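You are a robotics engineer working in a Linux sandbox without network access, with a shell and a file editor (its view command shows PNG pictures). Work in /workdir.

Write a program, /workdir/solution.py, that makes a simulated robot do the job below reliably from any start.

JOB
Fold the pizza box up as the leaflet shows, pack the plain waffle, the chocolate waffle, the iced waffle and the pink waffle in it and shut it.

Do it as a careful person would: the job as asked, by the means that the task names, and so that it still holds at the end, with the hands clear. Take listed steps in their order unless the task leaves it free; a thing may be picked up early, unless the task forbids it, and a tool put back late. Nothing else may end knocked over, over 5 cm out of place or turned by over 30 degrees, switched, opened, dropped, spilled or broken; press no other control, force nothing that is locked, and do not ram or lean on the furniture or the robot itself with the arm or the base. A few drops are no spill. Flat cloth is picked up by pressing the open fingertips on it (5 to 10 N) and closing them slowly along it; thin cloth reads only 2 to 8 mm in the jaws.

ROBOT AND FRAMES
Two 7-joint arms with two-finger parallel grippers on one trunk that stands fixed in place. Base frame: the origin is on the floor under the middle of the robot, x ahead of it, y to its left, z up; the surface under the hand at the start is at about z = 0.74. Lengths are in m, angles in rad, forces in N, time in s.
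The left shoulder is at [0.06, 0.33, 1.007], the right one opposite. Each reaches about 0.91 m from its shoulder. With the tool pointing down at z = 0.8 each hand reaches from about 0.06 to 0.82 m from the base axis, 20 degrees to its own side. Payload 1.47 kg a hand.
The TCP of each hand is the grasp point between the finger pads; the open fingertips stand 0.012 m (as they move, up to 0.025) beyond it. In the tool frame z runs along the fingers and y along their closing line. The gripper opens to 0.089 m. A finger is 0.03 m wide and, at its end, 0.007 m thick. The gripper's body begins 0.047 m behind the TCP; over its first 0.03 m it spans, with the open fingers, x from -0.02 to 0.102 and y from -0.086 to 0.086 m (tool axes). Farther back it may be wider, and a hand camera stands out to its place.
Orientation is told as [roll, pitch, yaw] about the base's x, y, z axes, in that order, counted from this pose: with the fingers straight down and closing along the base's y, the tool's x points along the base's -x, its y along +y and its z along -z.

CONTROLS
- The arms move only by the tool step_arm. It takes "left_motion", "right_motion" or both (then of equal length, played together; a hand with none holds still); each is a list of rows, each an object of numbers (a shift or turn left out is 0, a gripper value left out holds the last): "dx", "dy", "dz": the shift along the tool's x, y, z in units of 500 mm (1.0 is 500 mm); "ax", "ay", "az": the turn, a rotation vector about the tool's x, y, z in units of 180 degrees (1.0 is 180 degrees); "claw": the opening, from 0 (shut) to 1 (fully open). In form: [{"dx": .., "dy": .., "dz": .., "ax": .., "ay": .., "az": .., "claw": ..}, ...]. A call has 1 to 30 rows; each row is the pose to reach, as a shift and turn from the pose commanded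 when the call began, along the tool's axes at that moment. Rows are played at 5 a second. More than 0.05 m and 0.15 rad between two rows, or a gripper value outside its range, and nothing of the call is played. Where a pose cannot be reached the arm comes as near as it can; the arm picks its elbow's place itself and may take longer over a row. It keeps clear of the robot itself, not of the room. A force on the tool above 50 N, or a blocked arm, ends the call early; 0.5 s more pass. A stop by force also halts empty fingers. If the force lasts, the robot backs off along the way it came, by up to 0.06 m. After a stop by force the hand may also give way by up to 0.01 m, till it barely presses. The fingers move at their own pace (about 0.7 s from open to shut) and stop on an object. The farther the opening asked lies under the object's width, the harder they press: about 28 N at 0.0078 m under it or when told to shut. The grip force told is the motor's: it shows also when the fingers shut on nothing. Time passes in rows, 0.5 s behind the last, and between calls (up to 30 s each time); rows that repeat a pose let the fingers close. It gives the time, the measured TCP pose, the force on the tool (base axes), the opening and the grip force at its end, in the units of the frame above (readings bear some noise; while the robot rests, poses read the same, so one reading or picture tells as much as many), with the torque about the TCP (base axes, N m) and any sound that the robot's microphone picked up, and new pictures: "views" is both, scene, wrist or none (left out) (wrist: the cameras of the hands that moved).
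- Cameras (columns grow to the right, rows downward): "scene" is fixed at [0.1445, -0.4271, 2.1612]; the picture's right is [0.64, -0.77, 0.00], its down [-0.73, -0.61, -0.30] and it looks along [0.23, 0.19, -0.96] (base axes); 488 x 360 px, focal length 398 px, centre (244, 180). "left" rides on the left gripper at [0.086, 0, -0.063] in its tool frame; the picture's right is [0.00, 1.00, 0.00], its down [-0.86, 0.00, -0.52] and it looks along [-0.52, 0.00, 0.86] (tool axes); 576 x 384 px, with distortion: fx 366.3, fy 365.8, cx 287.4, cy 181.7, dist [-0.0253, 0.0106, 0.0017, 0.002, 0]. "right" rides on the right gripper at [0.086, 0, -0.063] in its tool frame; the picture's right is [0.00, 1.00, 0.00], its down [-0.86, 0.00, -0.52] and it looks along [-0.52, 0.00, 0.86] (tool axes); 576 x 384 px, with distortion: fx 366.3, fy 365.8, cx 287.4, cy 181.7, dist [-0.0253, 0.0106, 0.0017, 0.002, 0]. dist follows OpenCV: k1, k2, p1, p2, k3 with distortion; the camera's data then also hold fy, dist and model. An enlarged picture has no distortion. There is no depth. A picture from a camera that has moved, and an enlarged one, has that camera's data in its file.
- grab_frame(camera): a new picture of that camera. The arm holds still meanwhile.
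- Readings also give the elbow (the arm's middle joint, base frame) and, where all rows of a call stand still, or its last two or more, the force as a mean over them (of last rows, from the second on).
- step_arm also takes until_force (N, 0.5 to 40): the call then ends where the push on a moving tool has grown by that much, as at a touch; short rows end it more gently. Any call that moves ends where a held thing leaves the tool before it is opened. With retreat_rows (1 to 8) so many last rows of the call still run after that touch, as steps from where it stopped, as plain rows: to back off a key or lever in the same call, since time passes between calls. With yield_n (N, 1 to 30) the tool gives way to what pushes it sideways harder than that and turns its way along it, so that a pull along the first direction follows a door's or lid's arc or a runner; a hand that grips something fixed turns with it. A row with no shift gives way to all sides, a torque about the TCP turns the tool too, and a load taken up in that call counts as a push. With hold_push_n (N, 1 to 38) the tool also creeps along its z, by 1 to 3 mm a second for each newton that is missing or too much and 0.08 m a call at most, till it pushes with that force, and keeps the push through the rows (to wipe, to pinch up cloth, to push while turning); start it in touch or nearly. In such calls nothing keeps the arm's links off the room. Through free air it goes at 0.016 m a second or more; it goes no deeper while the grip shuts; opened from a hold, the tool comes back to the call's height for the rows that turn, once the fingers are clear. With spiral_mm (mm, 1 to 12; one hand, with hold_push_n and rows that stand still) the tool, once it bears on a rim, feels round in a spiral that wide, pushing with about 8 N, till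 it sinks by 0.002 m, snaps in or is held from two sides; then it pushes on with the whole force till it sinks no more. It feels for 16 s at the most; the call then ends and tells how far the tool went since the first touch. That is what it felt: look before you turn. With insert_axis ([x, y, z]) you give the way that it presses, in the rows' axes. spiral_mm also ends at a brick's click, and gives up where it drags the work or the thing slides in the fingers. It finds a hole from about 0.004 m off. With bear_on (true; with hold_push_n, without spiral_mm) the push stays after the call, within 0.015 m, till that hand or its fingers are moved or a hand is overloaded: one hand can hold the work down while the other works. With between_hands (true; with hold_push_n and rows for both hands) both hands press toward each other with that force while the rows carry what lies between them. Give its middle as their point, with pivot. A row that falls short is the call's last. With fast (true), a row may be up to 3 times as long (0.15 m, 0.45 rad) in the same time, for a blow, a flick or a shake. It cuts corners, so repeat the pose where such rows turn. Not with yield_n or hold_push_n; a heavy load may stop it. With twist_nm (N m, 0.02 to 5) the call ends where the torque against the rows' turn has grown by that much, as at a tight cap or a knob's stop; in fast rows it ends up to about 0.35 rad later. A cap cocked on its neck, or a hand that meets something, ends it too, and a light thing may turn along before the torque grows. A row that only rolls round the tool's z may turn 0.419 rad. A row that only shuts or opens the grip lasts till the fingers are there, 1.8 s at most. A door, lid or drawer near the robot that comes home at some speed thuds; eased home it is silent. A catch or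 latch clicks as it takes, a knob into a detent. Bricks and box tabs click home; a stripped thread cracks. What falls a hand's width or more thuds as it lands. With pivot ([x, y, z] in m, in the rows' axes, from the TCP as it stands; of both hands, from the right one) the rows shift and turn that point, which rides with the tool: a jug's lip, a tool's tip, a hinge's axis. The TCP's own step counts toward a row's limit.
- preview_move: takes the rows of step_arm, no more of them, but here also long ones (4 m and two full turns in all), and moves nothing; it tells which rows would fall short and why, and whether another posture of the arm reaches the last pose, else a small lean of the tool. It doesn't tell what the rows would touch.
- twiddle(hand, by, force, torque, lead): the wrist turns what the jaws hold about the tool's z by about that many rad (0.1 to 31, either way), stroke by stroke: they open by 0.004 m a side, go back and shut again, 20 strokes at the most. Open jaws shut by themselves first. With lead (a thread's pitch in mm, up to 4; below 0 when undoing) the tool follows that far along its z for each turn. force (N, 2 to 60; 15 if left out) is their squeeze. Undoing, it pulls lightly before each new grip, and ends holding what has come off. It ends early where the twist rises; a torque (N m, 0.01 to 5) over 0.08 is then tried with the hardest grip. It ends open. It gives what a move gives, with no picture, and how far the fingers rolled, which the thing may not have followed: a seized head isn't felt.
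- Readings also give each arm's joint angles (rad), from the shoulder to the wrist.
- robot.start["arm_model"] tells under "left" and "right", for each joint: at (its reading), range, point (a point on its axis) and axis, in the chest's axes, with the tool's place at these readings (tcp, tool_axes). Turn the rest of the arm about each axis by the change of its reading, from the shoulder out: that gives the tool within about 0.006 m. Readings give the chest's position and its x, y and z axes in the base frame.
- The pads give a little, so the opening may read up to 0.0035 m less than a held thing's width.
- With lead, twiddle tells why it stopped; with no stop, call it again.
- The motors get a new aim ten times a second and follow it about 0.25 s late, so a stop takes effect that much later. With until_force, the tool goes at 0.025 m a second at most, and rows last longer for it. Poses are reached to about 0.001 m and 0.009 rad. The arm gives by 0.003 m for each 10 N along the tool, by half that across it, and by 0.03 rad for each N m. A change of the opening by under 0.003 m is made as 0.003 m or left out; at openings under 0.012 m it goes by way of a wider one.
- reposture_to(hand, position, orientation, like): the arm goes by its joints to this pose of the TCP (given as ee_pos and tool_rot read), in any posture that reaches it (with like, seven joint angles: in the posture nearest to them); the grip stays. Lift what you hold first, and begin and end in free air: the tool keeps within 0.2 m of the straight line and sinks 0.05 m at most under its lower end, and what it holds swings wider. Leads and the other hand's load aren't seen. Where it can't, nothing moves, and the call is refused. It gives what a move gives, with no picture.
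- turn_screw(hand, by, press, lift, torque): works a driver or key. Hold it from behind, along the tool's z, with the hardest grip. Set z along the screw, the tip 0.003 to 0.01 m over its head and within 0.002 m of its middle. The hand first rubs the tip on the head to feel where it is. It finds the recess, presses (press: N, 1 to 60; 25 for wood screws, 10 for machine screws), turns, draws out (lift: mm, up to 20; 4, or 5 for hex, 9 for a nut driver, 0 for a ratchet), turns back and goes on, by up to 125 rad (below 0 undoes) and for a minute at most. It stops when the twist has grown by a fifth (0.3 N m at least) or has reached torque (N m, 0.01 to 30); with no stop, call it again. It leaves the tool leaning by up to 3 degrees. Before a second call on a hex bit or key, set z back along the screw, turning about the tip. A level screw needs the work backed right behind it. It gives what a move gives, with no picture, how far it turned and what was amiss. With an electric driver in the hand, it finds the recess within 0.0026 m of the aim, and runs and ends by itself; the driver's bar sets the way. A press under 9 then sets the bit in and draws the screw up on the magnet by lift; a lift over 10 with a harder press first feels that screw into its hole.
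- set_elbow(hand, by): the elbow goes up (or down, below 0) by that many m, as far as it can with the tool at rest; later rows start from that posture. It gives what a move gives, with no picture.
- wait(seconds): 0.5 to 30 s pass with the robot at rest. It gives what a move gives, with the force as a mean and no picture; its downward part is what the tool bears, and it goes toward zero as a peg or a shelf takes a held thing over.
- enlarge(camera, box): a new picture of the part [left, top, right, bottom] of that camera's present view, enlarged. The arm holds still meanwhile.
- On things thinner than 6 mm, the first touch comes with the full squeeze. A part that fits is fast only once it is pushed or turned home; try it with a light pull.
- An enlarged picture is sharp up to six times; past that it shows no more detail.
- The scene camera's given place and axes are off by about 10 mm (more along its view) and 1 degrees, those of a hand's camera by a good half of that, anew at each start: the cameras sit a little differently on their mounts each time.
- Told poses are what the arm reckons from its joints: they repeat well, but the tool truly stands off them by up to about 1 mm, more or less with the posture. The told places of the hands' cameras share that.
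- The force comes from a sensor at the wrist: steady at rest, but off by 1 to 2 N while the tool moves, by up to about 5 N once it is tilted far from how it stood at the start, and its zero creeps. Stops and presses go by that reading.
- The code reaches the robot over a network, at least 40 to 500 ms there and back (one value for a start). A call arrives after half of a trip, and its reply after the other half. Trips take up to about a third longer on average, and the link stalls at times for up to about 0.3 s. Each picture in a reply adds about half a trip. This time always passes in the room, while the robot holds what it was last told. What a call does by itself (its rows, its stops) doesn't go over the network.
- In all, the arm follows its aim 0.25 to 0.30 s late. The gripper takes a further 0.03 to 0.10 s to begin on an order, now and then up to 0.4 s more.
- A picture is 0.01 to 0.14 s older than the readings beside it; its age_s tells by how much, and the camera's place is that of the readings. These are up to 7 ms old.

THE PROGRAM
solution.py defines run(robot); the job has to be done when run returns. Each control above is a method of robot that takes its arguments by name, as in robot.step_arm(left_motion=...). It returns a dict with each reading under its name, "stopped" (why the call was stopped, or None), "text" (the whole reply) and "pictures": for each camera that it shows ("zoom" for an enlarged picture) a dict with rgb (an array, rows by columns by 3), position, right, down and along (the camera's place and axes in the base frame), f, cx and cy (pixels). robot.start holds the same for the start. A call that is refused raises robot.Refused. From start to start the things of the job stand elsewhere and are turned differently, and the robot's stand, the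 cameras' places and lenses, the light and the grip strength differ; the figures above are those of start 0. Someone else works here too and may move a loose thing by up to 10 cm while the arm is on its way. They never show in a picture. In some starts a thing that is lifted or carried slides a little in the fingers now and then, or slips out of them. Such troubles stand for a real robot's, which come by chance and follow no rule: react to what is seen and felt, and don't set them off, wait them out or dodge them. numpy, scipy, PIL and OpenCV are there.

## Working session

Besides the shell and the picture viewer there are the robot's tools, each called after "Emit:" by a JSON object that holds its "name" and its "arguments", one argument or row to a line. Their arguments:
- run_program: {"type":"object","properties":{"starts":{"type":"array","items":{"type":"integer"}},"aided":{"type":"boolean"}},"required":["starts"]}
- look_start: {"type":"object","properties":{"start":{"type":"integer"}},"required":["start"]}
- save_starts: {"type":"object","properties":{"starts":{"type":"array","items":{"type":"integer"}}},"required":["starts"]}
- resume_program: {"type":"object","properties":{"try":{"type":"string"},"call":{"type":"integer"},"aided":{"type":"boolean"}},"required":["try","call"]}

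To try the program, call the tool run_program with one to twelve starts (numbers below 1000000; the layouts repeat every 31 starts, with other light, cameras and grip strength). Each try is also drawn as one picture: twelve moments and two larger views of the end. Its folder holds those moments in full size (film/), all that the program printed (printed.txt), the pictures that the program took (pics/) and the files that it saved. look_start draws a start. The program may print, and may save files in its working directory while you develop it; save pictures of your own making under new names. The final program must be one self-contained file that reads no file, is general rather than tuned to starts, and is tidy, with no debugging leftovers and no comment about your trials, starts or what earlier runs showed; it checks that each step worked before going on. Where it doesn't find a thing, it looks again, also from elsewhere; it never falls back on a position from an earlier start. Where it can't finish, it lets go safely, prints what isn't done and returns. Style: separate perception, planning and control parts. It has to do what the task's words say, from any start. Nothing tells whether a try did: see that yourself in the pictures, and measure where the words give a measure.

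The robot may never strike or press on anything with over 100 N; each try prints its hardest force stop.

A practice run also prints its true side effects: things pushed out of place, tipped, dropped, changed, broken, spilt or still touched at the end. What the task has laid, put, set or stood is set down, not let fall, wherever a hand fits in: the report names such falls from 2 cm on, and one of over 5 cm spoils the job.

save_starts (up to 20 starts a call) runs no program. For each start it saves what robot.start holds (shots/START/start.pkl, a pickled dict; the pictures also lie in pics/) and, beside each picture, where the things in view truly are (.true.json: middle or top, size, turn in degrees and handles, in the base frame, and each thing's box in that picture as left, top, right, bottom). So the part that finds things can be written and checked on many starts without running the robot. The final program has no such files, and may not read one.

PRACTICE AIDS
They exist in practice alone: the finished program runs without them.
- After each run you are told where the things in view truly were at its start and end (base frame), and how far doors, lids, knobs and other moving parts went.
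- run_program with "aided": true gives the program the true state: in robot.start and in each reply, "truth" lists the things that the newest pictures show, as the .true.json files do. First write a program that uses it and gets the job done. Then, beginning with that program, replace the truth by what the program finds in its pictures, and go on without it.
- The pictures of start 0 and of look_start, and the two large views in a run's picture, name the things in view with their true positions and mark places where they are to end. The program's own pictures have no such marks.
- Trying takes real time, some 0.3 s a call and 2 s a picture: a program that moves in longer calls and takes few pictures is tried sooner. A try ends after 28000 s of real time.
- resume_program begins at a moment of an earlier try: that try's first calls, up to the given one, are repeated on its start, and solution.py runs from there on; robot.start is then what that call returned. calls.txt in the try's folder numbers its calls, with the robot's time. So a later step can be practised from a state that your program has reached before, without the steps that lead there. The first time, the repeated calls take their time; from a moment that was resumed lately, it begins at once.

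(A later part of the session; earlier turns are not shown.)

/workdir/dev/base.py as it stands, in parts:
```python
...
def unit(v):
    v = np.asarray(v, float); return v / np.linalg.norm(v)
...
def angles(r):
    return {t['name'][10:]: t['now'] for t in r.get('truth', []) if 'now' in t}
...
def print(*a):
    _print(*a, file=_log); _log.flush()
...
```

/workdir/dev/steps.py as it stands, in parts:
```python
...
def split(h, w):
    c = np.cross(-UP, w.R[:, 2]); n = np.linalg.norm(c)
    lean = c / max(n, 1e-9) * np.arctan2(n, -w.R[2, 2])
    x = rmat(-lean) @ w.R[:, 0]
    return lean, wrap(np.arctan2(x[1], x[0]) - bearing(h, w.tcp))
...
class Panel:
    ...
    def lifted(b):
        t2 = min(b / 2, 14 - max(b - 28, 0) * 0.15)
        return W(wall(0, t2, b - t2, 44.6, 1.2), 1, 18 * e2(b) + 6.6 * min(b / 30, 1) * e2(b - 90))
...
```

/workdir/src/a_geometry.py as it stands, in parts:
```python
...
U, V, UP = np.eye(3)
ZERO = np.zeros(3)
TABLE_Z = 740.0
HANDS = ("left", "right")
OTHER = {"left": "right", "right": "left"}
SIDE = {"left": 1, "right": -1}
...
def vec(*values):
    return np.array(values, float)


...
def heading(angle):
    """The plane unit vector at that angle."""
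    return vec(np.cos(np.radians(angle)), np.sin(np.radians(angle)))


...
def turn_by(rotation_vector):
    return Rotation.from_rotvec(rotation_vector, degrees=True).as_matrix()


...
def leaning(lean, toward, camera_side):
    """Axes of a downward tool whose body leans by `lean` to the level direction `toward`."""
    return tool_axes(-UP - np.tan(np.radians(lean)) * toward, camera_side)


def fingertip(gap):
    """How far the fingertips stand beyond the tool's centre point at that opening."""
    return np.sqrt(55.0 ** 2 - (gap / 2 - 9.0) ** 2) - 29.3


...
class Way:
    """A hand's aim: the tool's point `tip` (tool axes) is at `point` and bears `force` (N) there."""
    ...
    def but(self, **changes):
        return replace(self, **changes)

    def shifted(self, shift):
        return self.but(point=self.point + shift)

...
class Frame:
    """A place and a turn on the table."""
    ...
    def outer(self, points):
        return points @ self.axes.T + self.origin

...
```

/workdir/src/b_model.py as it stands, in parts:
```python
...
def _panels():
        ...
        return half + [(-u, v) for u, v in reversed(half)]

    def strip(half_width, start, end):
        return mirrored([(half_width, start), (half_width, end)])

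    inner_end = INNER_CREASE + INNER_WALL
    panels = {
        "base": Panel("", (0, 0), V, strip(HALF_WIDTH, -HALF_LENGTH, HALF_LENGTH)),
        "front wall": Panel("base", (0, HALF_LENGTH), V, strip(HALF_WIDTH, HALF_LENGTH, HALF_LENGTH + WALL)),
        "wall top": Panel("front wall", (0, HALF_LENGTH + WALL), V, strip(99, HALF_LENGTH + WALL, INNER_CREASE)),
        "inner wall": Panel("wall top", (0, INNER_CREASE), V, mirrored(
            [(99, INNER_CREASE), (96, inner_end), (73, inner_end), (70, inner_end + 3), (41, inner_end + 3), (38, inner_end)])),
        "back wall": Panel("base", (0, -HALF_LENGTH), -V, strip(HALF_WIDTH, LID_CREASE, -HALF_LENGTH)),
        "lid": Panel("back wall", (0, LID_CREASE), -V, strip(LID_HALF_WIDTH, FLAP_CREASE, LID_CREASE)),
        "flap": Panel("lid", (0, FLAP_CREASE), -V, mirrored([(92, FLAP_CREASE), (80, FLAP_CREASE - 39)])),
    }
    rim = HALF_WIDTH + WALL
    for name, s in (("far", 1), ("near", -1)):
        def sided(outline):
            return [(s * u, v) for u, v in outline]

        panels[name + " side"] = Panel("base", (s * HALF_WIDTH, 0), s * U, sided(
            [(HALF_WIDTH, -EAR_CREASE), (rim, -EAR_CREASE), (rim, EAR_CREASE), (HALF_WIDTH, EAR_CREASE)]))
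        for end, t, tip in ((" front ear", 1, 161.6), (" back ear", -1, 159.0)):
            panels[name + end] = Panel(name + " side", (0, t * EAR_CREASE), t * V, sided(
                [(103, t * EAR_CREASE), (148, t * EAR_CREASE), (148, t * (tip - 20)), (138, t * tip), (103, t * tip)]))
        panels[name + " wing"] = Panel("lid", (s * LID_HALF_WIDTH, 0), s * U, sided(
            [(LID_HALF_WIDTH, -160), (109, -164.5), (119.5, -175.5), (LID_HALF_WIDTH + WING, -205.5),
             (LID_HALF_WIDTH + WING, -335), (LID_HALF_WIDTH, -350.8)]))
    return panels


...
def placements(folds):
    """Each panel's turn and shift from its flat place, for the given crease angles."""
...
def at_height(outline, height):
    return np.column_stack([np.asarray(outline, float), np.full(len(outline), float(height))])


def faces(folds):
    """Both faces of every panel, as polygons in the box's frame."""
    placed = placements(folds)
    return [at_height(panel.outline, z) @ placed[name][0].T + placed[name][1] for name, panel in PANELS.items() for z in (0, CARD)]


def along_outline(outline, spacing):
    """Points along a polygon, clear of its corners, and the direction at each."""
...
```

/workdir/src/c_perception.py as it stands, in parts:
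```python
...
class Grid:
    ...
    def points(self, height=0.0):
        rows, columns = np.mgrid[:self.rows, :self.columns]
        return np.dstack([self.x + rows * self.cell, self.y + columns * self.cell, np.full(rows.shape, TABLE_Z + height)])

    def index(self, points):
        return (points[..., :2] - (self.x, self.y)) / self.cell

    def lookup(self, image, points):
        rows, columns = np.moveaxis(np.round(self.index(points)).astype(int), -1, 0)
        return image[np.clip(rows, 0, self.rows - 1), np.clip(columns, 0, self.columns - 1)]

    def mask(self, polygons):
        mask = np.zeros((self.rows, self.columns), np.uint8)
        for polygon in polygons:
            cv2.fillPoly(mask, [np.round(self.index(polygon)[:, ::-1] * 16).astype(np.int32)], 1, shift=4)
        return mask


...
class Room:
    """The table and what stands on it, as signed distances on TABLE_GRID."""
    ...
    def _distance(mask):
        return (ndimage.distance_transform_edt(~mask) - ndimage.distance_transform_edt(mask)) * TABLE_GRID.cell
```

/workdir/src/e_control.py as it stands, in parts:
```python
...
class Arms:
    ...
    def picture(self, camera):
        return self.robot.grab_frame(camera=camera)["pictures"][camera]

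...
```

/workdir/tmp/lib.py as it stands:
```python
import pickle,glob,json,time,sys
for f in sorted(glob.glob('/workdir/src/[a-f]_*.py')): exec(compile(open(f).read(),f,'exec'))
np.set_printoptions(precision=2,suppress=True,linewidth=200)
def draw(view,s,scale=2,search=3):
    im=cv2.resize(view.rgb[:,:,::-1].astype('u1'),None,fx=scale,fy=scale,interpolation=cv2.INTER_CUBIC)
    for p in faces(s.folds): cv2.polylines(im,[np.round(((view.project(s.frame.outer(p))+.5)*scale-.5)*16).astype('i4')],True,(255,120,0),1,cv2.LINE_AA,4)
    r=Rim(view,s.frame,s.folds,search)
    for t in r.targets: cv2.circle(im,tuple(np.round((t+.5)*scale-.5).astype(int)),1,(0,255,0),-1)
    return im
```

```bash
cd /workdir && cat > src/d_planning.py <<'E'
# ======================================================================== planning

SHOULDER = {"left": vec(60, 330, 1007), "right": vec(60, -330, 1007)}
TIP, TIP_HALF_WIDTH, TIP_HALF_THICKNESS = 25.3, 15.5, 6.3
TIP_MIDDLE = vec(0, 0, TIP)
EYE = vec(86, 0, -63)
EYE_AXES = np.column_stack([V, unit([-0.856, 0, -0.517]), unit([-0.517, 0, 0.856])])


def hand_parts(gap):
    """The hand as boxes in tool axes: (lowest corner, highest corner)."""
    half, tip = gap / 2, fingertip(gap)
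    parts = [((-14, -52 - 0.39 * gap, -70), (14, 52 + 0.39 * gap, tip - 60)),
             ((-38, -52, -160), (38, 52, -47)), ((-57, -16, -120), (-33, 16, -80)),
             ((76, -18, -97), (111, 18, -64)), ((38, -10, -125), (90, 10, -90)), ((-48, -48, -300), (48, 48, -160))]
    for thickness, start, end in ((6.3, 8, 0), (13, 46, 8), (36, 60, 46)):
        parts += [((-15.5, half, tip - start), (15.5, half + thickness, tip - end)),
                  ((-15.5, -half - thickness, tip - start), (15.5, -half, tip - end))]
    return np.array(parts, float)


def hand_points(way, spacing):
    """Points all over the hand."""
    clouds = [np.stack(np.meshgrid(*[np.linspace(a, b, int(np.ceil((b - a) / spacing)) + 1) for a, b in zip(low, high)]), -1).reshape(-1, 3)
              for low, high in hand_parts(way.gap)]
    return np.concatenate(clouds) @ way.axes.T + way.tcp


def spare_reach(hand, tcp, along):
    """By how much the wrist stays within the span that the arm can give it."""
    flange = tcp - 247 * along - SHOULDER[hand]
    axial = (flange * along).sum(axis=-1)
    radial = np.sqrt(np.maximum((flange ** 2).sum(axis=-1) - axial ** 2, 0))
    span = np.hypot(axial, radial - 76)
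    return np.minimum(640 - span, span - 170)


def viewing(eye, target, top, gap=0.0):
    """The way that has the hand's camera at `eye`, looking at `target` with `top` upward in the picture."""
    along = unit(target - eye)
    down = unit(along * (top @ along) - top)
    return Way(eye, np.column_stack([np.cross(down, along), down, along]) @ EYE_AXES.T, EYE, gap)


@dataclass(frozen=True)
class Stroke:
    """Ways for one or both hands, played in rows of `step` mm; a `firm` one must end bearing its force."""
    ways: dict
    step: float
    firm: bool = False


@dataclass(frozen=True)
class Step:
    """One fold: `worker` plays the strokes while the other hand pins the box down with `grip`."""
    name: str
    worker: str
    grip: Way
    strokes: list
    result: dict
    lower: tuple = ()


def pin(hand, u, v, press, lean, slew=0):
    """The fingertip pressed on the card, with the hand leaning toward its own shoulder and so out of the way."""
    toward = turn_by(UP * slew * SIDE[hand]) @ V * SIDE[hand]
    low_side = 1 if lean < 30 else -1
    return Way(vec(u, v, CARD), leaning(lean, toward, toward * low_side), vec(low_side * TIP_HALF_WIDTH, 0, TIP), force=UP * press)


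def braced(worker, grip, ways, step, firm=False):
    """A stroke whose sideways push is taken up, for the greater part, by the pinning hand."""
    return Stroke({worker: ways, OTHER[worker]: [grip.but(force=grip.force - 0.65 * way.force * (1, 1, 0)) for way in ways]}, step, firm)


class Hinged:
    """Ways for the narrow side of the shut fingers at a panel that is hinged on the table."""
    YIELD_MOMENT = 330.0

    def __init__(self, crease, outward, width, camera_side):
        self.crease, self.outward, self.width = vec(*crease, 0), outward, width
        self.axes = leaning(1, outward, camera_side)
        self.tip = TIP_MIDDLE - np.round(self.axes.T @ outward) * TIP_HALF_WIDTH

    def way(self, out, height, outward_force=0.0, upward_force=0.0):
        return Way(self.crease + self.outward * out + UP * height, self.axes, self.tip,
                   force=self.outward * outward_force + UP * upward_force)

    def arc(self, angle, radius, aside, edgewise=0.0, bending=0.0):
        along, across = heading(angle), heading(angle - 90)
        return self.way(*(radius * along + aside * across + (0, CARD / 2)), *(edgewise * along + bending * across))

    def meet(self, press):
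        """Down to the table beside the cut edge, and hard against that edge."""
        edge = self.width
        return [self.way(edge + 6, 0), self.way(edge + 6, 0, 0, 3), self.way(edge, 0, 2, 3),
                self.way(edge, 0, press / 2, 3), self.way(edge, 0.3, press, 2)]

    def lift(self, press):
        """Takes the edge up by friction, far enough for the finger to get under it afterwards."""
        bending = self.YIELD_MOMENT / self.width
        return [self.arc(angle, self.width, 1.2, press, bending * min(angle / 18, 1)) for angle in (4, 10, 18, 27, 36, 45)]

    def leave(self):
        return self.way(self.width + 6, self.width * 0.71)

    def on_face(self, angle, load):
        radius = self.width * np.interp(angle, (90, 120), (0.68, 0.88))
        return self.arc(angle, radius, CARD / 2, 0, load * np.interp(angle, (135, 140, 146, 155), (200, 400, 800, 1100)) / radius)

    def sweep(self, top):
        """From under the edge over to `top`, well past where the crease is to come to rest."""
        ways = [self.way(self.width - 2, 3)]
        for angle in (30, 45, 60, 75):
            cos, sin = heading(angle)
            ways.append(self.way(self.width * cos + 1.5 * sin, self.width * (sin - 0.3), 0.8 * self.YIELD_MOMENT / self.width))
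        return ways + [self.on_face(angle, 1) for angle in (90, 105, 120, 135, 140, 146, 155, top) if 90 <= angle <= top]

    def retreat(self, top):
        return [self.on_face(angle, 0) for angle in (140, 120, 105, 90) if angle < top] + [self.way(self.width + 6, 30)]


def raise_panel(name, grip, lifted, swept, press, top, rest):
    def stroke(ways, step, firm=False):
        return braced("right", grip, ways, step, firm)

    return Step(name, "right", grip, [
        stroke([lifted.way(lifted.width + 6, 70), lifted.way(lifted.width + 6, 5)], 30), stroke(lifted.meet(press), 4, True),
        stroke(lifted.lift(press), 3, True), stroke([lifted.leave()], 5), stroke([swept.way(swept.width + 6, 3)], 30),
        stroke(swept.sweep(top), 6), stroke(swept.retreat(top) + [swept.way(swept.width + 6, 70)], 14)], {name: rest})


SIGN = {"far": 1, "near": -1}


def side_step(which, lean=26, slew=0):
    s = SIGN[which]
    step = raise_panel(which + " side", pin("left", 25, 45, 32, lean, slew), Hinged((s * HALF_WIDTH, 45), s * U, WALL, U),
                       Hinged((s * HALF_WIDTH, -35), s * U, WALL, U), 20, 166, 90)
    return replace(step, result={**step.result, which + " front ear": -41, which + " back ear": -41})


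def wing_step(which, lean=24, slew=0):
    s = SIGN[which]
    return raise_panel(which + " wing", pin("left", 15, -225, 27, lean, slew), Hinged((s * LID_HALF_WIDTH, -255), s * U, WING, U),
                       Hinged((s * LID_HALF_WIDTH, -285), s * U, WING, U), 20, 172, 95)


def flap_step(lean=24, slew=0):
    flap = Hinged((15, FLAP_CREASE), -V, 39, -V)
    return raise_panel("flap", pin("left", 15, -225, 27, lean, slew), flap, flap, 19, 76, 40)


def ear_step(which, end, grip, lean=0):
    """Swings an ear in round its upright crease, and then sets the side that it hangs on upright again."""
    s, t = SIGN[which], 1 if end == "front" else -1
    worker = "left" if t > 0 else "right"
    axes = leaning(lean, unit([-1, t, 0]), U)
    finger = np.array([(x, y, z) for x in (-15.5, 15.5) for y, z in ((-8, 0), (8, 0), (-8, -30), (8, -30))]) @ axes.T

    def pushing(angle, clear=0):
        cos, sin = heading(angle)
        along, normal = vec(-s * sin, t * cos, 0), vec(s * cos, t * sin, 0)
        weights = np.exp(-(finger @ normal) / 4)
        contact = vec(s * 103, t * EAR_CREASE, 22) + 38 * along + (CARD / 2 + clear) * normal
        return Way(contact - weights @ finger / weights.sum() * (1, 1, 0), axes, TIP_MIDDLE)

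    def stroke(ways, step):
        return braced(worker, grip, ways, step)

    start = pushing(-45, 14)
    back = [pushing(angle) for angle in (141, 114, 87, 60)]
    strokes = [stroke([start.lifted(50), start], 30), stroke([pushing(angle) for angle in (*range(-45, 91, 15), 105, 126, 147, 168, 168)], 8),
               stroke(back + [back[-1].lifted(50)], 15)]
    if t > 0:
        nudge = Way(vec(s * (HALF_WIDTH - 3 + TIP_HALF_WIDTH), 70, 31), axes, TIP_MIDDLE)
        beside = nudge.shifted(s * U * 28)
        strokes += [stroke([beside.lifted(40), beside], 30), stroke([nudge, nudge], 6), stroke([beside, beside.lifted(40)], 30)]
    return Step(f"{which} {end} ear", worker, grip, strokes, {f"{which} {end} ear": 90})


def front_point(wall, top, inner, radius, aside):
    """(v, z) of a point on the inner wall, `radius` from its crease, for those three crease angles."""
    angle = wall + top + inner
    return vec(HALF_LENGTH, CARD / 2) + WALL * heading(wall) + WALL_TOP * heading(wall + top) + radius * heading(angle) + aside * heading(angle - 90)


def front_step(sideways=0):
    """Stands the front wall up, rolls its inner wall over the ears and presses the tabs into their slots."""
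    grip = pin("right", 0, -70, 36, 24)

    def finger(place, edge, force=(0, 0), lean=1):
        axes = turn_by(-V * sideways) @ leaning(lean, V, -V)
        return Way(vec(0, *place), axes, vec(edge * TIP_HALF_WIDTH, 0, TIP), force=vec(0, *force))

    def stroke(ways, step, firm=False):
        return braced("left", grip, ways, step, firm)

    def lifting(angle):
        top = min(angle / 2, 14 - max(angle - 28, 0) * 0.15)
        return finger(front_point(0, top, angle - top, INNER_WALL, 1.2), 1, 18 * heading(angle) + 6.6 * min(angle / 30, 1) * heading(angle - 90))

    def under(wall, top, inner):
        place = front_point(wall, top, inner, 45, 1.5) - 10 * heading(max(wall + top + inner, 72))
        return finger((place[0], max(place[1], 14)), 1, vec(2.5, -1.5) * (wall > 0), 20)

    def on(wall, top, inner, radius, press, lean, edge, direction):
        return finger(front_point(wall, top, inner, radius, 1.5), edge, press * heading(direction), lean)

    def on_top(height, press=0):
        return finger((101, height), 0, (0, press), 0)

    edge = INNER_CREASE + INNER_WALL
    return Step("front wall", "left", grip, [
        stroke([finger((edge + 6, 70), 1), finger((edge + 6, 5), 1)], 30),
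        stroke([finger((edge + 6, 0), 1), finger((edge + 6, 0), 1, (0, 3)), finger((edge, 0), 1, (2, 3)),
                finger((edge, 0), 1, (9, 3)), finger((edge, 0.3), 1, (18, 2))], 4, True),
        stroke([lifting(angle) for angle in (4, 10, 18, 28, 38, 48, 58)], 3, True),
        stroke([finger((edge + 2, 34), 1), finger((edge + 6, 20), 1, lean=20), finger((edge + 6, 14), 1, lean=20)], 8),
        stroke([under(0, 0, 22), under(8, 5, 31), under(18, 7, 36), under(30, 7, 38)], 5),
        stroke([on(48, 8, 38, 36, 2.5, 25, 1, 10), on(70, 8, 38, 36, 2.5, 25, 1, 20), on(91, 9, 38, 36, 3.5, 25, 1, 30)], 7),
        stroke([on(91, 14, 49, 5.5, 14, 25, -1, 64), on(91, 20, 44, 5.5, 22, 25, -1, 65)], 3, True),
        stroke([on(91, 35, 36, 5.5, 20, 25, -1, 72), on(91, 50, 34, 5.5, 16, 22, -1, 85),
                on(91, 70, 33, 6, 14, 18, -1, 90), on(91, 88, 33, 7, 13, 14, -1, 90)], 2),
        stroke([on(91, 95, 40, 13, 11, 8, -1, 100), on(91, 98, 50, 22, 9, 2, -1, 118), on(91, 98, 58, 32, 6, -3, -1, 135),
                finger((80, 5), -1, (-6, 1), -5)], 3),
        stroke([finger((v, 5.5), -1, (-press, -0.25 * press), -5) for v, press in ((82, 12), (84, 17), (88, 21), (93, 23), (97, 23))], 2),
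        stroke([finger((95, 5.5), -1, lean=-5), finger((90, 15), -1, lean=0), finger((90, 60), -1, lean=0), on_top(60)], 10),
        stroke([on_top(51.5), on_top(51.5, 20)], 3, True),
        stroke([on_top(52), on_top(75)], 10)], {"front wall": 90, "wall top": 90, "inner wall": 90})


def lid_point(wall, lid, radius, aside):
    """A point on the lid's middle line, `radius` from its crease, for those two crease angles."""
    place = vec(-HALF_LENGTH, CARD / 2) + WALL * heading(180 - wall) + radius * heading(180 - wall - lid) + aside * heading(270 - wall - lid)
    return vec(0, *place)


def on_flap(wall, lid, gap=0.0, back=0.0, pull=0.0, lean=None):
    """The jaws round the flap, which serves as the lid's handle."""
    axes = leaning(-20 + 0.68 * (wall + lid) if lean is None else lean, V, U)
    return Way(lid_point(wall, lid, LID_LENGTH, 0), axes, vec(0, 0, 34 + back), gap, vec(0, *(-pull * heading(180 - wall - lid))))


def lid_step(lay_flat, lean=24, slew=0):
    """Creases the back wall by standing the lid up; then lays it flat for the wings, or leaves it leaning back."""
    grip = pin("left", 0, 45, 20, lean, slew)

    def stroke(ways, step=15):
        return braced("right", grip, ways, step)

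    strokes = [stroke([on_flap(0, 0, 49, 80), on_flap(0, 0, 49, 40)], 30), stroke([on_flap(0, 0, 49), on_flap(0, 0), on_flap(0, 0), on_flap(0, 0)]),
               stroke([on_flap(wall, lid, pull=2) for wall, lid in ((4, 3), (10, 7), (20, 8), (30, 7))]
                      + [on_flap(wall, 5, pull=1) for wall in (45, 60, 75, 92, 92)])]
    if lay_flat:
        strokes.append(stroke([on_flap(wall, 0) for wall in (75, 60, 45, 30, 15)] + [on_flap(0, 0, lean=-5), on_flap(0, 0, lean=8)], 25))
        return Step("back wall", "right", grip, strokes, {"flap": 57})
    strokes += [stroke([on_flap(wall, 0) for wall in (75, 60, 45, 35)], 25), stroke([on_flap(35, 0, 44), on_flap(35, 0, 49), on_flap(35, 0, 49, 60)])]
    return Step("lid", "right", grip, strokes, {"back wall": 28})


def shut_step(sideways=0):
    """The right hand pushes the lid over, against the left as a stop; the left then tucks the flap in."""
    def tilted(lean, camera_side):
        return turn_by(-V * sideways) @ leaning(lean, V, camera_side)

    def pusher(point, lean, force=ZERO):
        return Way(point, leaning(lean, V, U), vec(0, -TIP_HALF_THICKNESS, TIP), force=force)

    def over(lid, radius):
        return pusher(lid_point(91, lid, radius, 1.5), -45, vec(0, *(1.5 * heading(180 - lid))))

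    def stop(v, height=42):
        return Way(vec(0, v, height), leaning(30, V, V), vec(-TIP_HALF_WIDTH, 0, TIP))

    def tucking(ajar, radius, press=0):
        return Way(lid_point(90, 90 - ajar, radius, -20), tilted(21 - ajar, U), vec(0, -30, fingertip(60)), 60, vec(0, *(press * heading(ajar))))

    def pressing(ajar, press=0):
        return Way(lid_point(90, 90 - ajar, 160, 1.5), tilted(-8 - ajar, U), vec(0, 34, fingertip(60)), 60, UP * press)

    def backed(ways, step):
        return Stroke({"left": ways, "right": [behind.but(force=-0.8 * way.force * (1, 1, 0)) for way in ways]}, step)

    behind = pusher(vec(0, -HALF_LENGTH - CARD / 2, 35), -50)
    return Step("shut", "right", None, [
        Stroke({"left": [stop(115, 110), stop(115), stop(109)]}, 20),
        Stroke({"right": [pusher(vec(0, -375, 180), -45), pusher(vec(0, -375, 60), -55)]}, 40),
        Stroke({"right": [pusher(vec(0, -315, 55), -60)] + [pusher(lid_point(wall, lid, 180, 1.5), lean) for wall, lid, lean in (
            (22, 3, -60), (35, 3, -60), (50, 4, -55), (65, 6, -50), (80, 8, -45))]}, 12),
        Stroke({"right": [over(12, 170), over(25, 140), over(35, 110), over(45, 90), over(52, 75), over(58, 70)]}, 10),
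        Stroke({"left": [stop(140), stop(150, 200)]}, 40),
        Stroke({"left": [tucking(45, 235).lifted(30), tucking(45, 235)]}, 40),
        Stroke({"left": [tucking(35, 232), tucking(25, 232)]}, 12),
        Stroke({"right": [pusher(vec(0, v, z), -50) for v, z in ((-100, 100), (-135, 60), (-125, 35))] + [behind]}, 15),
        backed([tucking(15, 232)], 12),
        backed([tucking(14, 215, 1), tucking(14, 206, 4), tucking(14, 200, 6), tucking(11, 200, 6), tucking(8, 200, 5), tucking(8, 212)], 3),
        backed([pressing(8), pressing(4, 1), pressing(0, 2)], 5),
        backed([pressing(0).lifted(60)], 12),
        Stroke({"right": [behind.shifted(-30 * V), behind.shifted(vec(0, -70, 110))]}, 30)],
        {"back wall": 90, "lid": 90, "flap": 90})


E
cat > tmp/plan1.py <<'E'
exec(open('tmp/lib.py').read())
L=pickle.load(open('tmp/layouts.pkl','rb')); g=TABLE_GRID
def board_of(T):
    if 'waffle board' in T: b=T['waffle board']; return Frame(b['centre'][0]*1000,b['centre'][1]*1000,b['yaw'])
    c=np.mean([T[n+' waffle']['centre'] for n in ('plain','chocolate','iced','pink')],0); return Frame(c[0]*1000,c[1]*1000,T['plain waffle']['yaw']-3)
def room(i):
    l=L[i]; b=board_of(l['T']); bm=g.mask([b.outer(at_height([(-92.5,-135),(92.5,-135),(92.5,135),(-92.5,135)],0))])>0
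    lab,n=ndimage.label(l['things']&~ndimage.binary_dilation(bm,iterations=6)); X=g.points()[...,0]
    k=max(range(1,n+1),key=lambda k:(lab==k).sum()*(X[lab==k].mean()>l['edge'][0]+350)); em=lab==k
    em=np.maximum.accumulate(em,axis=0)
    return dict(board=Room._distance(bm),tall=Room._distance(em),edge=np.mean(l['edge'])-2,end=l['end'] if i not in (2,8,12,10,7,6,9) else min(l['end'],-700))
def margins(step,folds,R,C):
    cs,sn=np.cos(np.radians(C[:,2]))[:,None],np.sin(np.radians(C[:,2]))[:,None]
    def rot(p): return np.stack([cs*p[:,0]-sn*p[:,1],sn*p[:,0]+cs*p[:,1],0*cs+p[:,2]],-1)
    def out(p): return rot(p)+np.c_[C[:,:2],np.full(len(C),TABLE_Z)][:,None]
    m={}; cloud=[at_height(f[:,:2],0) for f in faces(folds)[::2]]; cloud=[np.r_[c,at_height(along_outline(c[:,:2]+np.random.rand(len(c),2)*.01,25)[0].reshape(-1,2),0)] for c in cloud]
    for h in HANDS:
        ws=[w for s in step.strokes for w in s.ways.get(h,[])]
        m[h]=spare_reach(h,out(np.array([w.tcp for w in ws])),rot(np.array([w.axes[:,2] for w in ws]))).min(1)-10
        cloud+=[hand_points(w,200) for w in ws]
    P=np.concatenate(cloud); P=P[np.argsort(P[:,2])]; P=P[np.unique(np.round(P[:,:2]/15),axis=0,return_index=True)[1]]
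    P=P[(np.abs(P[:,0])>90)|(P[:,1]>95)|(P[:,1]<-340)]
    Q=out(P)
    m['board']=np.maximum(g.lookup(R['board'],Q),P[:,2]-30).min(1)-8
    m['tall']=(g.lookup(R['tall'],Q)+0.45*P[:,2]).min(1)-15
    m['wall']=Q[...,1].min(1)-R['end']-15
    S=out(np.array([[0,0,0.]]+([step.grip.point] if step.grip else [])))
    m['edge']=np.minimum(S[:,0,0]-R['edge']-90,S[:,-1,0]-R['edge']-40)
    return m
def cands(R): return np.array(list(itertools.product(np.arange(R['edge']+90,R['edge']+200,15),np.arange(-400,160,20),np.arange(-35,36,7))))
def sequence():
    gr=pin('right',0,-70,25,24); gl=pin('left',0,30,25,14)
    return [side_step('far'),side_step('near'),ear_step('far','front',gr),ear_step('near','front',gr),front_step(),ear_step('far','back',gl),ear_step('near','back',gl),flap_step(),lid_step(True),wing_step('far'),wing_step('near'),lid_step(False),shut_step()]
if __name__=='__main__':
  for i in map(int,sys.argv[1:]):
    R=room(i); C=cands(R); folds={}; t=''
    for st in sequence():
        m=margins(st,folds,R,C); tot=np.min(list(m.values()),0); k=np.argmax(tot)
        if tot[k]<0: t+=f"\n    {st.name} {tot[k]:.0f} {C[k]} "+' '.join(f'{n}={v[k]:.0f}' for n,v in m.items() if v[k]<5)
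        folds={**folds,**st.result}
    print(i,R['edge'],R['end'],t)
E
time python3 tmp/plan1.py $(seq 0 30)
```

```text
0 274.0 -946.0 
1 212.0 -894.0 
2 362.0 -700 
3 414.0 -950.0 
    flap -12 [ 534. -120.  -28.] left=-8 board=-4 edge=-12
    far wing -12 [ 534. -120.  -28.] left=-8 board=0 edge=-12
    near wing -21 [504. -40.  35.] left=-7 board=-21 edge=0
    shut -4 [ 504. -120.  -14.] left=-1 board=-4 edge=0
4 320.0 -858.0 
5 452.0 -802.0 
6 412.0 -910.0 
    flap -17 [ 502. -120.  -14.] left=-15 board=-17 edge=0
    far wing -17 [ 502. -120.  -21.] left=-3 board=-17 edge=-17
    near wing -25 [ 517. -120.  -14.] left=-24 right=-25 board=-22
    shut -5 [ 502. -160.  -35.] left=-5 board=-4 edge=0
7 368.0 -790.0 
8 266.0 -766.0 
9 410.0 -942.0 
10 412.0 -810.0 
11 370.0 -846.0 
12 364.0 -702.0 
13 414.0 -938.0 
14 364.0 -898.0 
15 414.0 -646.0 
    shut -8 [549. -60. -35.] left=4 right=-8 board=4 wall=-8
16 366.0 -838.0 
17 212.0 -890.0 
18 406.0 -834.0 
    near wing -1 [496. -80.   0.] left=-1 board=3 edge=0
19 416.0 -950.0 
20 276.0 -838.0 
21 366.0 -794.0 
22 364.0 -790.0 
23 316.0 -782.0 
24 316.0 -734.0 
25 420.0 -726.0 
26 368.0 -770.0 
    near wing -12 [ 503. -100.   -7.] left=-11 right=-7 board=-12
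27 256.0 -950.0 
28 414.0 -950.0 
29 416.0 -902.0 
30 318.0 -890.0 
real	0m28.798s
user	0m27.725s
sys	0m0.972s
```

```bash
cd /workdir && cat > tmp/col2.py <<'E'
exec(open('tmp/plan1.py').read().split("if __name__")[0])
def box_dist(P,way):
    q=(P-way.tcp)@way.axes; B=hand_parts(way.gap); d=np.maximum(B[:,None,0]-q,q-B[:,None,1])
    return (np.linalg.norm(np.maximum(d,0),axis=-1)+np.minimum(d.max(-1),0)).min(1)
def hands_gap(a,b):
    d=box_dist(hand_points(a,10),b); return d.min(),int(d.argmin())
def card_points(folds,skip=()):
    pl=placements(folds); out=[]
    for n,p in PANELS.items():
        if n in skip: continue
        o=np.array(p.outline,float); lo,hi=o.min(0),o.max(0); G=np.stack(np.meshgrid(*[np.linspace(a,b,int((b-a)/6)+2) for a,b in zip(lo,hi)]),-1).reshape(-1,2)
        G=G[[cv2.pointPolygonTest(o.astype('f4'),tuple(map(float,q)),True)>-.5 for q in G]]
        P=at_height(G,1.5)@pl[n][0].T+pl[n][1]; out.append(P[P[:,2]>6])
    return np.concatenate(out+[np.full((1,3),1e4)])
def check(st,folds):
    cur={}; worst=(1e9,)
    for k,s in enumerate(st.strokes):
        n=max(map(len,s.ways.values()))
        for i in range(n):
            nx={**cur,**{h:w[min(i,len(w)-1)] for h,w in s.ways.items()}}
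            for t in (.33,.66,1):
                w={h:(cur[h].toward(nx[h],t) if h in cur else nx[h]) for h in nx}
                if len(w)==2: worst=min(worst,(round(hands_gap(w['left'],w['right'])[0]),k,i,hands_gap(w['left'],w['right'])[1]))
            cur=nx
    t=f'{st.name}: hands {worst}'
    if st.grip is not None:
        d=np.minimum(box_dist(card_points(folds),st.grip),box_dist(card_points({**folds,**{k:v for k,v in st.result.items()}}),st.grip)); P=hand_points(st.grip,10); q=(P-st.grip.tcp)@st.grip.axes
        t+=f' holder-card {d.min():.0f} part {d.argmin()} low {P[q[:,2]<-40,2].min():.0f}'
    return t
if __name__=='__main__':
    s=pickle.load(open('shots/0/start.pkl','rb')); exec(open('src/e_control.py').read())
    folds={}; F={}
    for st in sequence():
        print(check(st,folds)); F[st.name]=folds; folds={**folds,**st.result}
    for lean,slew in ((24,25),(35,0),(35,25),(45,0),(45,20),(45,35),(55,0)):
        print(lean,slew)
        for st in (side_step('far',lean,slew),side_step('near',lean,slew),flap_step(lean,slew),wing_step('far',lean,slew),wing_step('near',lean,slew),lid_step(True,lean,slew)): print('   ',check(st,F[st.name]))
E
time python3 tmp/col2.py; python3 - <<'E'
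import numpy as np
# span against joint 4
S=np.array([.06,.33,0]);E=np.array([.0074,.3861,.2876]);W=np.array([.3326,.2572,.3188]);a=np.array([.3755,.9202,-.1108])
from scipy.spatial.transform import Rotation as R
print([(q,round(np.linalg.norm(E+R.from_rotvec(a*(q-2.118)).apply(W-E)-S),3)) for q in (0,.3,.5,1,2.5,2.8,3,3.15)])
E
```

```text
far side: hands (9, 5, 11, 1) holder-card 26 part 1 low 41
near side: hands (16, 2, 5, 3) holder-card 26 part 1 low 41
far front ear: hands (68, 1, 13, 1) holder-card 50 part 0 low 46
near front ear: hands (68, 1, 13, 1) holder-card 50 part 0 low 46
front wall: hands (-2, 8, 3, 1) holder-card 50 part 0 low 46
far back ear: hands (15, 1, 13, 1) holder-card 25 part 3 low 67
near back ear: hands (15, 1, 13, 1) holder-card 25 part 3 low 67
flap: hands (81, 5, 4, 2) holder-card 15 part 3 low 46
back wall: hands (33, 2, 7, 1) holder-card 11 part 1 low 46
far wing: hands (-11, 5, 12, 1) holder-card 15 part 3 low 46
near wing: hands (3, 2, 3, 3) holder-card 15 part 3 low 46
lid: hands (33, 2, 7, 1) holder-card 11 part 1 low 46
shut: hands (44, 5, 1, 0)
24 25
    far side: hands (9, 5, 12, 1) holder-card 35 part 0 low 46
    near side: hands (2, 2, 5, 3) holder-card 35 part 0 low 46
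    flap: hands (77, 5, 4, 2) holder-card 15 part 3 low 46
    far wing: hands (0, 5, 11, 1) holder-card 15 part 3 low 46
    near wing: hands (-2, 2, 5, 3) holder-card 15 part 3 low 46
    back wall: hands (25, 2, 7, 1) holder-card 10 part 1 low 46
35 0
    far side: hands (-3, 5, 12, 1) holder-card 25 part 1 low 49
    near side: hands (10, 5, 7, 3) holder-card 25 part 1 low 49
    flap: hands (52, 5, 4, 2) holder-card 42 part 2 low 49
    far wing: hands (-8, 5, 12, 2) holder-card 33 part 0 low 49
    near wing: hands (-7, 5, 7, 3) holder-card 33 part 0 low 49
    back wall: hands (85, 2, 7, 0) holder-card 1 part 1 low 49
35 25
    far side: hands (-15, 5, 12, 1) holder-card 39 part 0 low 49
    near side: hands (2, 2, 5, 3) holder-card 39 part 0 low 49
    flap: hands (50, 5, 4, 2) holder-card 47 part 1 low 49
    far wing: hands (-11, 5, 12, 1) holder-card 47 part 1 low 49
    near wing: hands (-4, 5, 9, 3) holder-card 39 part 1 low 49
    back wall: hands (83, 2, 7, 0) holder-card -0 part 1 low 49
45 0
    far side: hands (2, 5, 11, 1) holder-card 24 part 0 low 38
    near side: hands (26, 2, 4, 3) holder-card 24 part 0 low 38
    flap: hands (79, 5, 4, 2) holder-card 25 part 2 low 38
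    far wing: hands (10, 5, 12, 1) holder-card 25 part 2 low 38
    near wing: hands (16, 5, 5, 3) holder-card 25 part 2 low 38
    back wall: hands (90, 2, 7, 0) holder-card -4 part 1 low 38
45 20
    far side: hands (6, 5, 11, 1) holder-card 39 part 0 low 38
    near side: hands (8, 2, 5, 3) holder-card 39 part 0 low 38
    flap: hands (74, 5, 4, 2) holder-card 30 part 2 low 38
    far wing: hands (2, 5, 12, 1) holder-card 30 part 2 low 38
    near wing: hands (4, 5, 12, 1) holder-card 30 part 2 low 38
    back wall: hands (88, 2, 7, 0) holder-card -8 part 1 low 38
45 35
    far side: hands (6, 5, 12, 1) holder-card 49 part 0 low 38
    near side: hands (-4, 2, 5, 3) holder-card 34 part 1 low 38
    flap: hands (73, 5, 4, 2) holder-card 30 part 2 low 38
    far wing: hands (-2, 5, 12, 1) holder-card 30 part 2 low 38
    near wing: hands (0, 5, 12, 1) holder-card 26 part 1 low 38
    back wall: hands (87, 2, 7, 0) holder-card -8 part 1 low 38
55 0
    far side: hands (29, 5, 9, 1) holder-card 24 part 0 low 26
    near side: hands (31, 1, 2, 3) holder-card 24 part 0 low 26
    flap: hands (106, 5, 4, 2) holder-card 11 part 1 low 26
    far wing: hands (13, 5, 12, 1) holder-card 11 part 1 low 26
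    near wing: hands (33, 2, 5, 3) holder-card 11 part 1 low 26
    back wall: hands (108, 2, 7, 0) holder-card -5 part 0 low 26
[(0, np.float64(0.636)), (0.3, np.float64(0.648)), (0.5, np.float64(0.648)), (1, np.float64(0.62)), (2.5, np.float64(0.326)), (2.8, np.float64(0.24)), (3, np.float64(0.181)), (3.15, np.float64(0.137))]
real	0m50.394s
user	0m42.548s
sys	0m7.807s
```

```bash
cd /workdir && python3 - <<'E'
s=open('src/d_planning.py').read()
a=s.index('@dataclass(frozen=True)\nclass Stroke'); b=s.index('    def way(self, out')
s=s[:a]+'''@dataclass(frozen=True)
class Stroke:
    """Ways for one or both hands, played in rows of `step` mm; a `firm` one must end bearing its force."""
    ways: dict
    step: float
    firm: bool = False


@dataclass(frozen=True)
class Step:
    """One fold: `worker` plays the strokes while the other hand pins the box down with `grip`."""
    name: str
    worker: str
    grip: Way
    strokes: list
    result: dict


def pin(hand, u, v, press, lean):
    """The fingertip pressed on the card, with the hand leaning to its own side and so out of the way."""
    toward = V * SIDE[hand]
    if lean > 36:
        return Way(vec(u, v, CARD), leaning(lean, toward, -toward), vec(-TIP_HALF_WIDTH, 0, TIP), force=UP * press)
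    return Way(vec(u, v, CARD), leaning(lean, toward, U), vec(0, -SIDE[hand] * TIP_HALF_THICKNESS, TIP), force=UP * press)


class Hinged:
    """Ways for the narrow side of the right hand's shut fingers at a panel that is hinged on the table."""
    YIELD_MOMENT = 330.0

    def __init__(self, crease, outward, width, camera_side, dodge=0):
        self.crease, self.outward, self.width = vec(*crease, 0), outward, width
        self.axes = turn_by(U * dodge) @ leaning(1, outward, camera_side)
        self.tip = vec(-(outward @ camera_side) * TIP_HALF_WIDTH, TIP_HALF_THICKNESS * (dodge > 0), TIP)

'''+s[b:]
a=s.index('def raise_panel'); b=s.index('def ear_step')
s=s[:a]+'''def raise_panel(name, grip, lifted, swept, press, top, rest):
    def stroke(ways, step, firm=False):
        return Stroke({"right": ways}, step, firm)

    return Step(name, "right", grip, [
        stroke([lifted.way(lifted.width + 6, 70), lifted.way(lifted.width + 6, 5)], 30), stroke(lifted.meet(press), 4, True),
        stroke(lifted.lift(press), 3, True), stroke([lifted.leave()], 5), stroke([swept.way(swept.width + 6, 3)], 30),
        stroke(swept.sweep(top), 6), stroke(swept.retreat(top) + [swept.way(swept.width + 6, 70)], 14)], {name: rest})


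SIGN = {"far": 1, "near": -1}


def side_step(which, lean):
    s = SIGN[which]
    step = raise_panel(which + " side", pin("left", 0, 50, 32, lean), Hinged((s * HALF_WIDTH, 25), s * U, WALL, U, 8),
                       Hinged((s * HALF_WIDTH, -40), s * U, WALL, U, 8), 20, 166, 90)
    return replace(step, result={**step.result, which + " front ear": -41, which + " back ear": -41})


def wing_step(which, lean):
    s = SIGN[which]
    return raise_panel(which + " wing", pin("left", 0, -220, 27, lean), Hinged((s * LID_HALF_WIDTH, -255), s * U, WING, U, 8),
                       Hinged((s * LID_HALF_WIDTH, -300), s * U, WING, U, 8), 19, 172, 95)


def flap_step(lean):
    flap = Hinged((0, FLAP_CREASE), -V, 39, -V)
    return raise_panel("flap", pin("left", 0, -220, 27, lean), flap, flap, 19, 76, 40)


'''+s[b:]
s=s.replace('def ear_step(which, end, grip, lean=0):','def ear_step(which, end, lean):')
s=s.replace('''    worker = "left" if t > 0 else "right"
''','''    worker = "left" if t > 0 else "right"
    grip = pin("right", 0, -70, 25, 28) if t > 0 else pin("left", 0, 15, 25, 26)
''')
s=s.replace("return braced(worker, grip, ways, step)","return Stroke({worker: ways}, step)").replace('return braced("left", grip, ways, step, firm)','return Stroke({"left": ways}, step, firm)').replace('return braced("right", grip, ways, step)','return Stroke({"right": ways}, step)')
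s=s.replace('pin("right", 0, -70, 36, 24)','pin("right", 0, -75, 36, 32)').replace("def lid_step(lay_flat, lean=24, slew=0)","def lid_step(lay_flat)").replace('pin("left", 0, 45, 20, lean, slew)','pin("left", 0, 15, 20, 26)')
s=s.replace('''on_flap(0, 0, lean=8)], 25))
''','''on_flap(0, 0, lean=8)], 25))
        strokes.append(stroke([on_flap(0, 0, 44, lean=0), on_flap(0, 0, 49, lean=0), on_flap(0, 0, 49, 70, lean=0)]))
''')
s=s.replace("leaning(30, V, V), vec(-TIP_HALF_WIDTH, 0, TIP))","leaning(42, V, U), vec(0, TIP_HALF_THICKNESS, TIP))")
s=s.replace('''[pusher(vec(0, -375, 180), -45), pusher(vec(0, -375, 60), -55)]}, 40),
        Stroke({"right": [pusher(vec(0, -315, 55), -60)] + [pusher(lid_point(wall, lid, 180, 1.5), lean) for wall, lid, lean in (
            (22, 3, -60), (35, 3, -60), (50, 4, -55), (65, 6, -50), (80, 8, -45))]}, 12),''','''[pusher(outside + UP * 70, -20), pusher(outside, -30), pusher(outside - UP * 35, -45)]}, 30),
        Stroke({"right": [pusher(lid_point(resting - 6, 0, 182, 1.5), -45)] + [pusher(lid_point(wall, lid, 180, 1.5), -45) for wall, lid in (
            (resting + 5, 3), (50, 4), (65, 6), (80, 8)) if wall > resting]}, 12),''')
s=s.replace('def shut_step(sideways=0):','def shut_step(resting, sideways):').replace('''    behind = pusher(''','''    outside = lid_point(resting, 0, LID_LENGTH, 0) - 30 * V
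    behind = pusher(''')
open('src/d_planning.py','w').write(s)
s=open('tmp/plan1.py').read()
s=s.replace("for w in s.ways.get(h,[])]","for w in s.ways.get(h,[])]+([step.grip] if step.grip and h!=step.worker else [])")
a=s.index('def sequence'); 
s=s[:a]+'''def variants():
    return [[side_step(w,l) for l in (26,35)] for w in SIGN]+[[ear_step(w,'front',l) for l in (0,12)] for w in SIGN]+[[front_step(l) for l in (0,)]]+[[ear_step(w,'back',0)] for w in SIGN]+[[flap_step(l) for l in (26,35,45,52)],[lid_step(True)]]+[[wing_step(w,l) for l in (26,35,45,52)] for w in SIGN]+[[lid_step(False)],[shut_step(28,l) for l in (0,10)]]
def sequence(): return [v[0] for v in variants()]
if __name__=='__main__':
  VS=variants()
  for i in map(int,sys.argv[1:]):
    R=room(i); C=cands(R); folds={}; A=[];B=[]
    for vs in VS:
        ms=[margins(st,folds,R,C) for st in vs]; tot=np.array([np.min(list(m.values()),0) for m in ms]); A.append(tot); B.append(ms)
        folds={**folds,**vs[0].result}
    t=''
    for a,b in ((0,5),(5,12),(12,13)):
        sc=np.min([(np.minimum(x,15)-2*np.arange(len(x))[:,None]).max(0) for x in A[a:b]],0); k=np.argmax(sc)
        var=[int(np.argmax(np.minimum(x[:,k],15)-2*np.arange(len(x)))) for x in A[a:b]]
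        t+=f" | {sc[k]:.0f} {C[k].astype(int)} {''.join(map(str,var))}"
        if sc[k]<0: t+=' '+' '.join(f'{a+j}{n}={v[k]:.0f}' for j in range(b-a) for n,v in B[a+j][var[j]].items() if v[k]<0)
    print(i,t)
'''
open('tmp/plan1.py','w').write(s)
s=open('tmp/col2.py').read()
s=s.replace("cur={}; worst","cur={OTHER[st.worker]:st.grip} if st.grip else {}; worst")
s=s[:s.index("if __name__")]+'''if __name__=='__main__':
    folds={}
    for vs in variants():
        for st in vs: print(check(st,folds))
        folds={**folds,**st.result}
'''
open('tmp/col2.py','w').write(s)
E
(python3 tmp/col2.py > tmp/o1.txt &) ; python3 tmp/plan1.py $(seq 0 30); cat tmp/o1.txt
```

```text
0  | 5 [ 469 -160   21] 00000 | 15 [379  40  21] 0000000 | 15 [ 379 -180  -14] 0
1  | -17 [302 -20   0] 00000 0board=-17 1right=-8 1board=-12 2board=-16 3left=-12 4left=-12 | -12 [302  20  35] 0000000 5board=-12 6right=-8 | 15 [ 317 -180    0] 0
2  | 15 [ 467 -140   21] 00000 | 13 [ 497 -120    0] 0010110 | 15 [467 -60  21] 0
3  | 13 [ 519 -240   35] 00000 | -2 [ 504 -140   -7] 0010110  | -1 [ 519 -180  -28] 1 
4  | 12 [ 470 -120   14] 00000 | 3 [ 470 -140    0] 0010210 | 15 [ 425 -160  -21] 0
5  | 5 [ 557 -180   14] 00100 | 13 [557 -60  -7] 0010110 | 15 [557 -60 -28] 0
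6  | 0 [ 517 -260   35] 00100 | -1 [ 517 -160   -7] 0030330  | 2 [ 517 -160  -35] 1
7  | 15 [ 473 -260   35] 00000 | 15 [473 -80   7] 0000000 | 15 [ 473 -140  -28] 0
8  | 8 [ 461 -160  -21] 00100 | 15 [371   0  28] 0000000 | 15 [ 371 -100   -7] 0
9  | 15 [ 515 -160   21] 00000 | 15 [515 -60   0] 0000000 | 15 [ 515 -100  -28] 0
10  | 15 [ 517 -240   35] 00000 | 15 [517 -60   0] 0000000 | 13 [ 517 -160  -28] 1
11  | 15 [ 475 -260   35] 00000 | 15 [475 -80   7] 0000000 | 15 [ 475 -140  -28] 0
12  | 15 [ 469 -260   35] 00000 | 15 [ 469 -100    7] 0000000 | 15 [469 -60  21] 0
13  | 15 [ 519 -160   21] 00000 | 15 [519 -60   0] 0000000 | 15 [ 519 -100  -28] 0
14  | 15 [ 469 -260   35] 00000 | 13 [ 469 -120    7] 0010110 | 13 [ 469 -120    7] 1
15  | 15 [ 519 -220   35] 00000 | 15 [519 -60   0] 0000000 | -4 [504 -40 -28] 0 12board=-4
16  | 15 [ 471 -260   35] 00000 | 15 [ 471 -100    7] 0000000 | 15 [ 471 -140  -28] 0
17  | -4 [317 -20   0] 00000 1right=-3 3left=-4 | -12 [302  60  35] 0000000 5left=-6 5board=-12 6left=-6 8left=-6 9tall=-12 11left=-6 | 15 [ 317 -180    0] 0
18  | 13 [ 511 -240   14] 00100 | 13 [ 511 -100    0] 0010110 | 10 [ 526 -160  -28] 1
19  | 13 [ 521 -240   28] 00100 | 9 [ 521 -140   -7] 0030330 | 10 [ 521 -120  -14] 1
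20  | 4 [381 -80 -14] 00000 | 8 [381   0  21] 0000000 | 15 [ 381 -160   -7] 0
21  | 15 [ 471 -260   35] 00000 | 15 [ 471 -100    7] 0000000 | 15 [ 471 -140  -28] 0
22  | 15 [ 469 -260   35] 00000 | 15 [ 469 -100    7] 0000000 | 15 [ 469 -140  -28] 0
23  | 15 [ 466 -140   28] 00000 | 15 [421 -40  14] 0000000 | 15 [ 421 -120   14] 0
24  | 15 [ 421 -100  -28] 00000 | 15 [421 -40  14] 0000000 | 15 [ 421 -100   21] 0
25  | 15 [ 525 -220   35] 00000 | 15 [525 -60   0] 0000000 | 13 [ 525 -120  -28] 1
26  | 10 [ 488 -240   28] 00000 | 11 [ 488 -140    0] 0020220 | 12 [ 503 -160  -35] 1
27  | -19 [ 406 -340   35] 00010 0tall=-3 1right=-19 1tall=-3 2tall=-3 3tall=-3 4left=-8 4tall=-3 | -12 [ 451 -160    0] 0020110 5tall=-10 6right=-12 | 15 [ 361 -160    7] 0
28  | 15 [ 519 -220   35] 00000 | 13 [ 519 -100    0] 0010110 | 13 [ 519 -100    0] 1
29  | 15 [ 521 -200   28] 00000 | 13 [ 521 -100    0] 0010110 | 13 [ 521 -120   -7] 1
30  | 10 [ 468 -140   14] 00000 | 10 [ 483 -100    0] 0000000 | 15 [ 423 -160  -21] 0  File "/workdir/tmp/col2.py", line 1
    exec(open('tmp/plan1.py').read().split("if __name__=='__main__':
                                           ^
SyntaxError: unterminated string literal (detected at line 1)
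```

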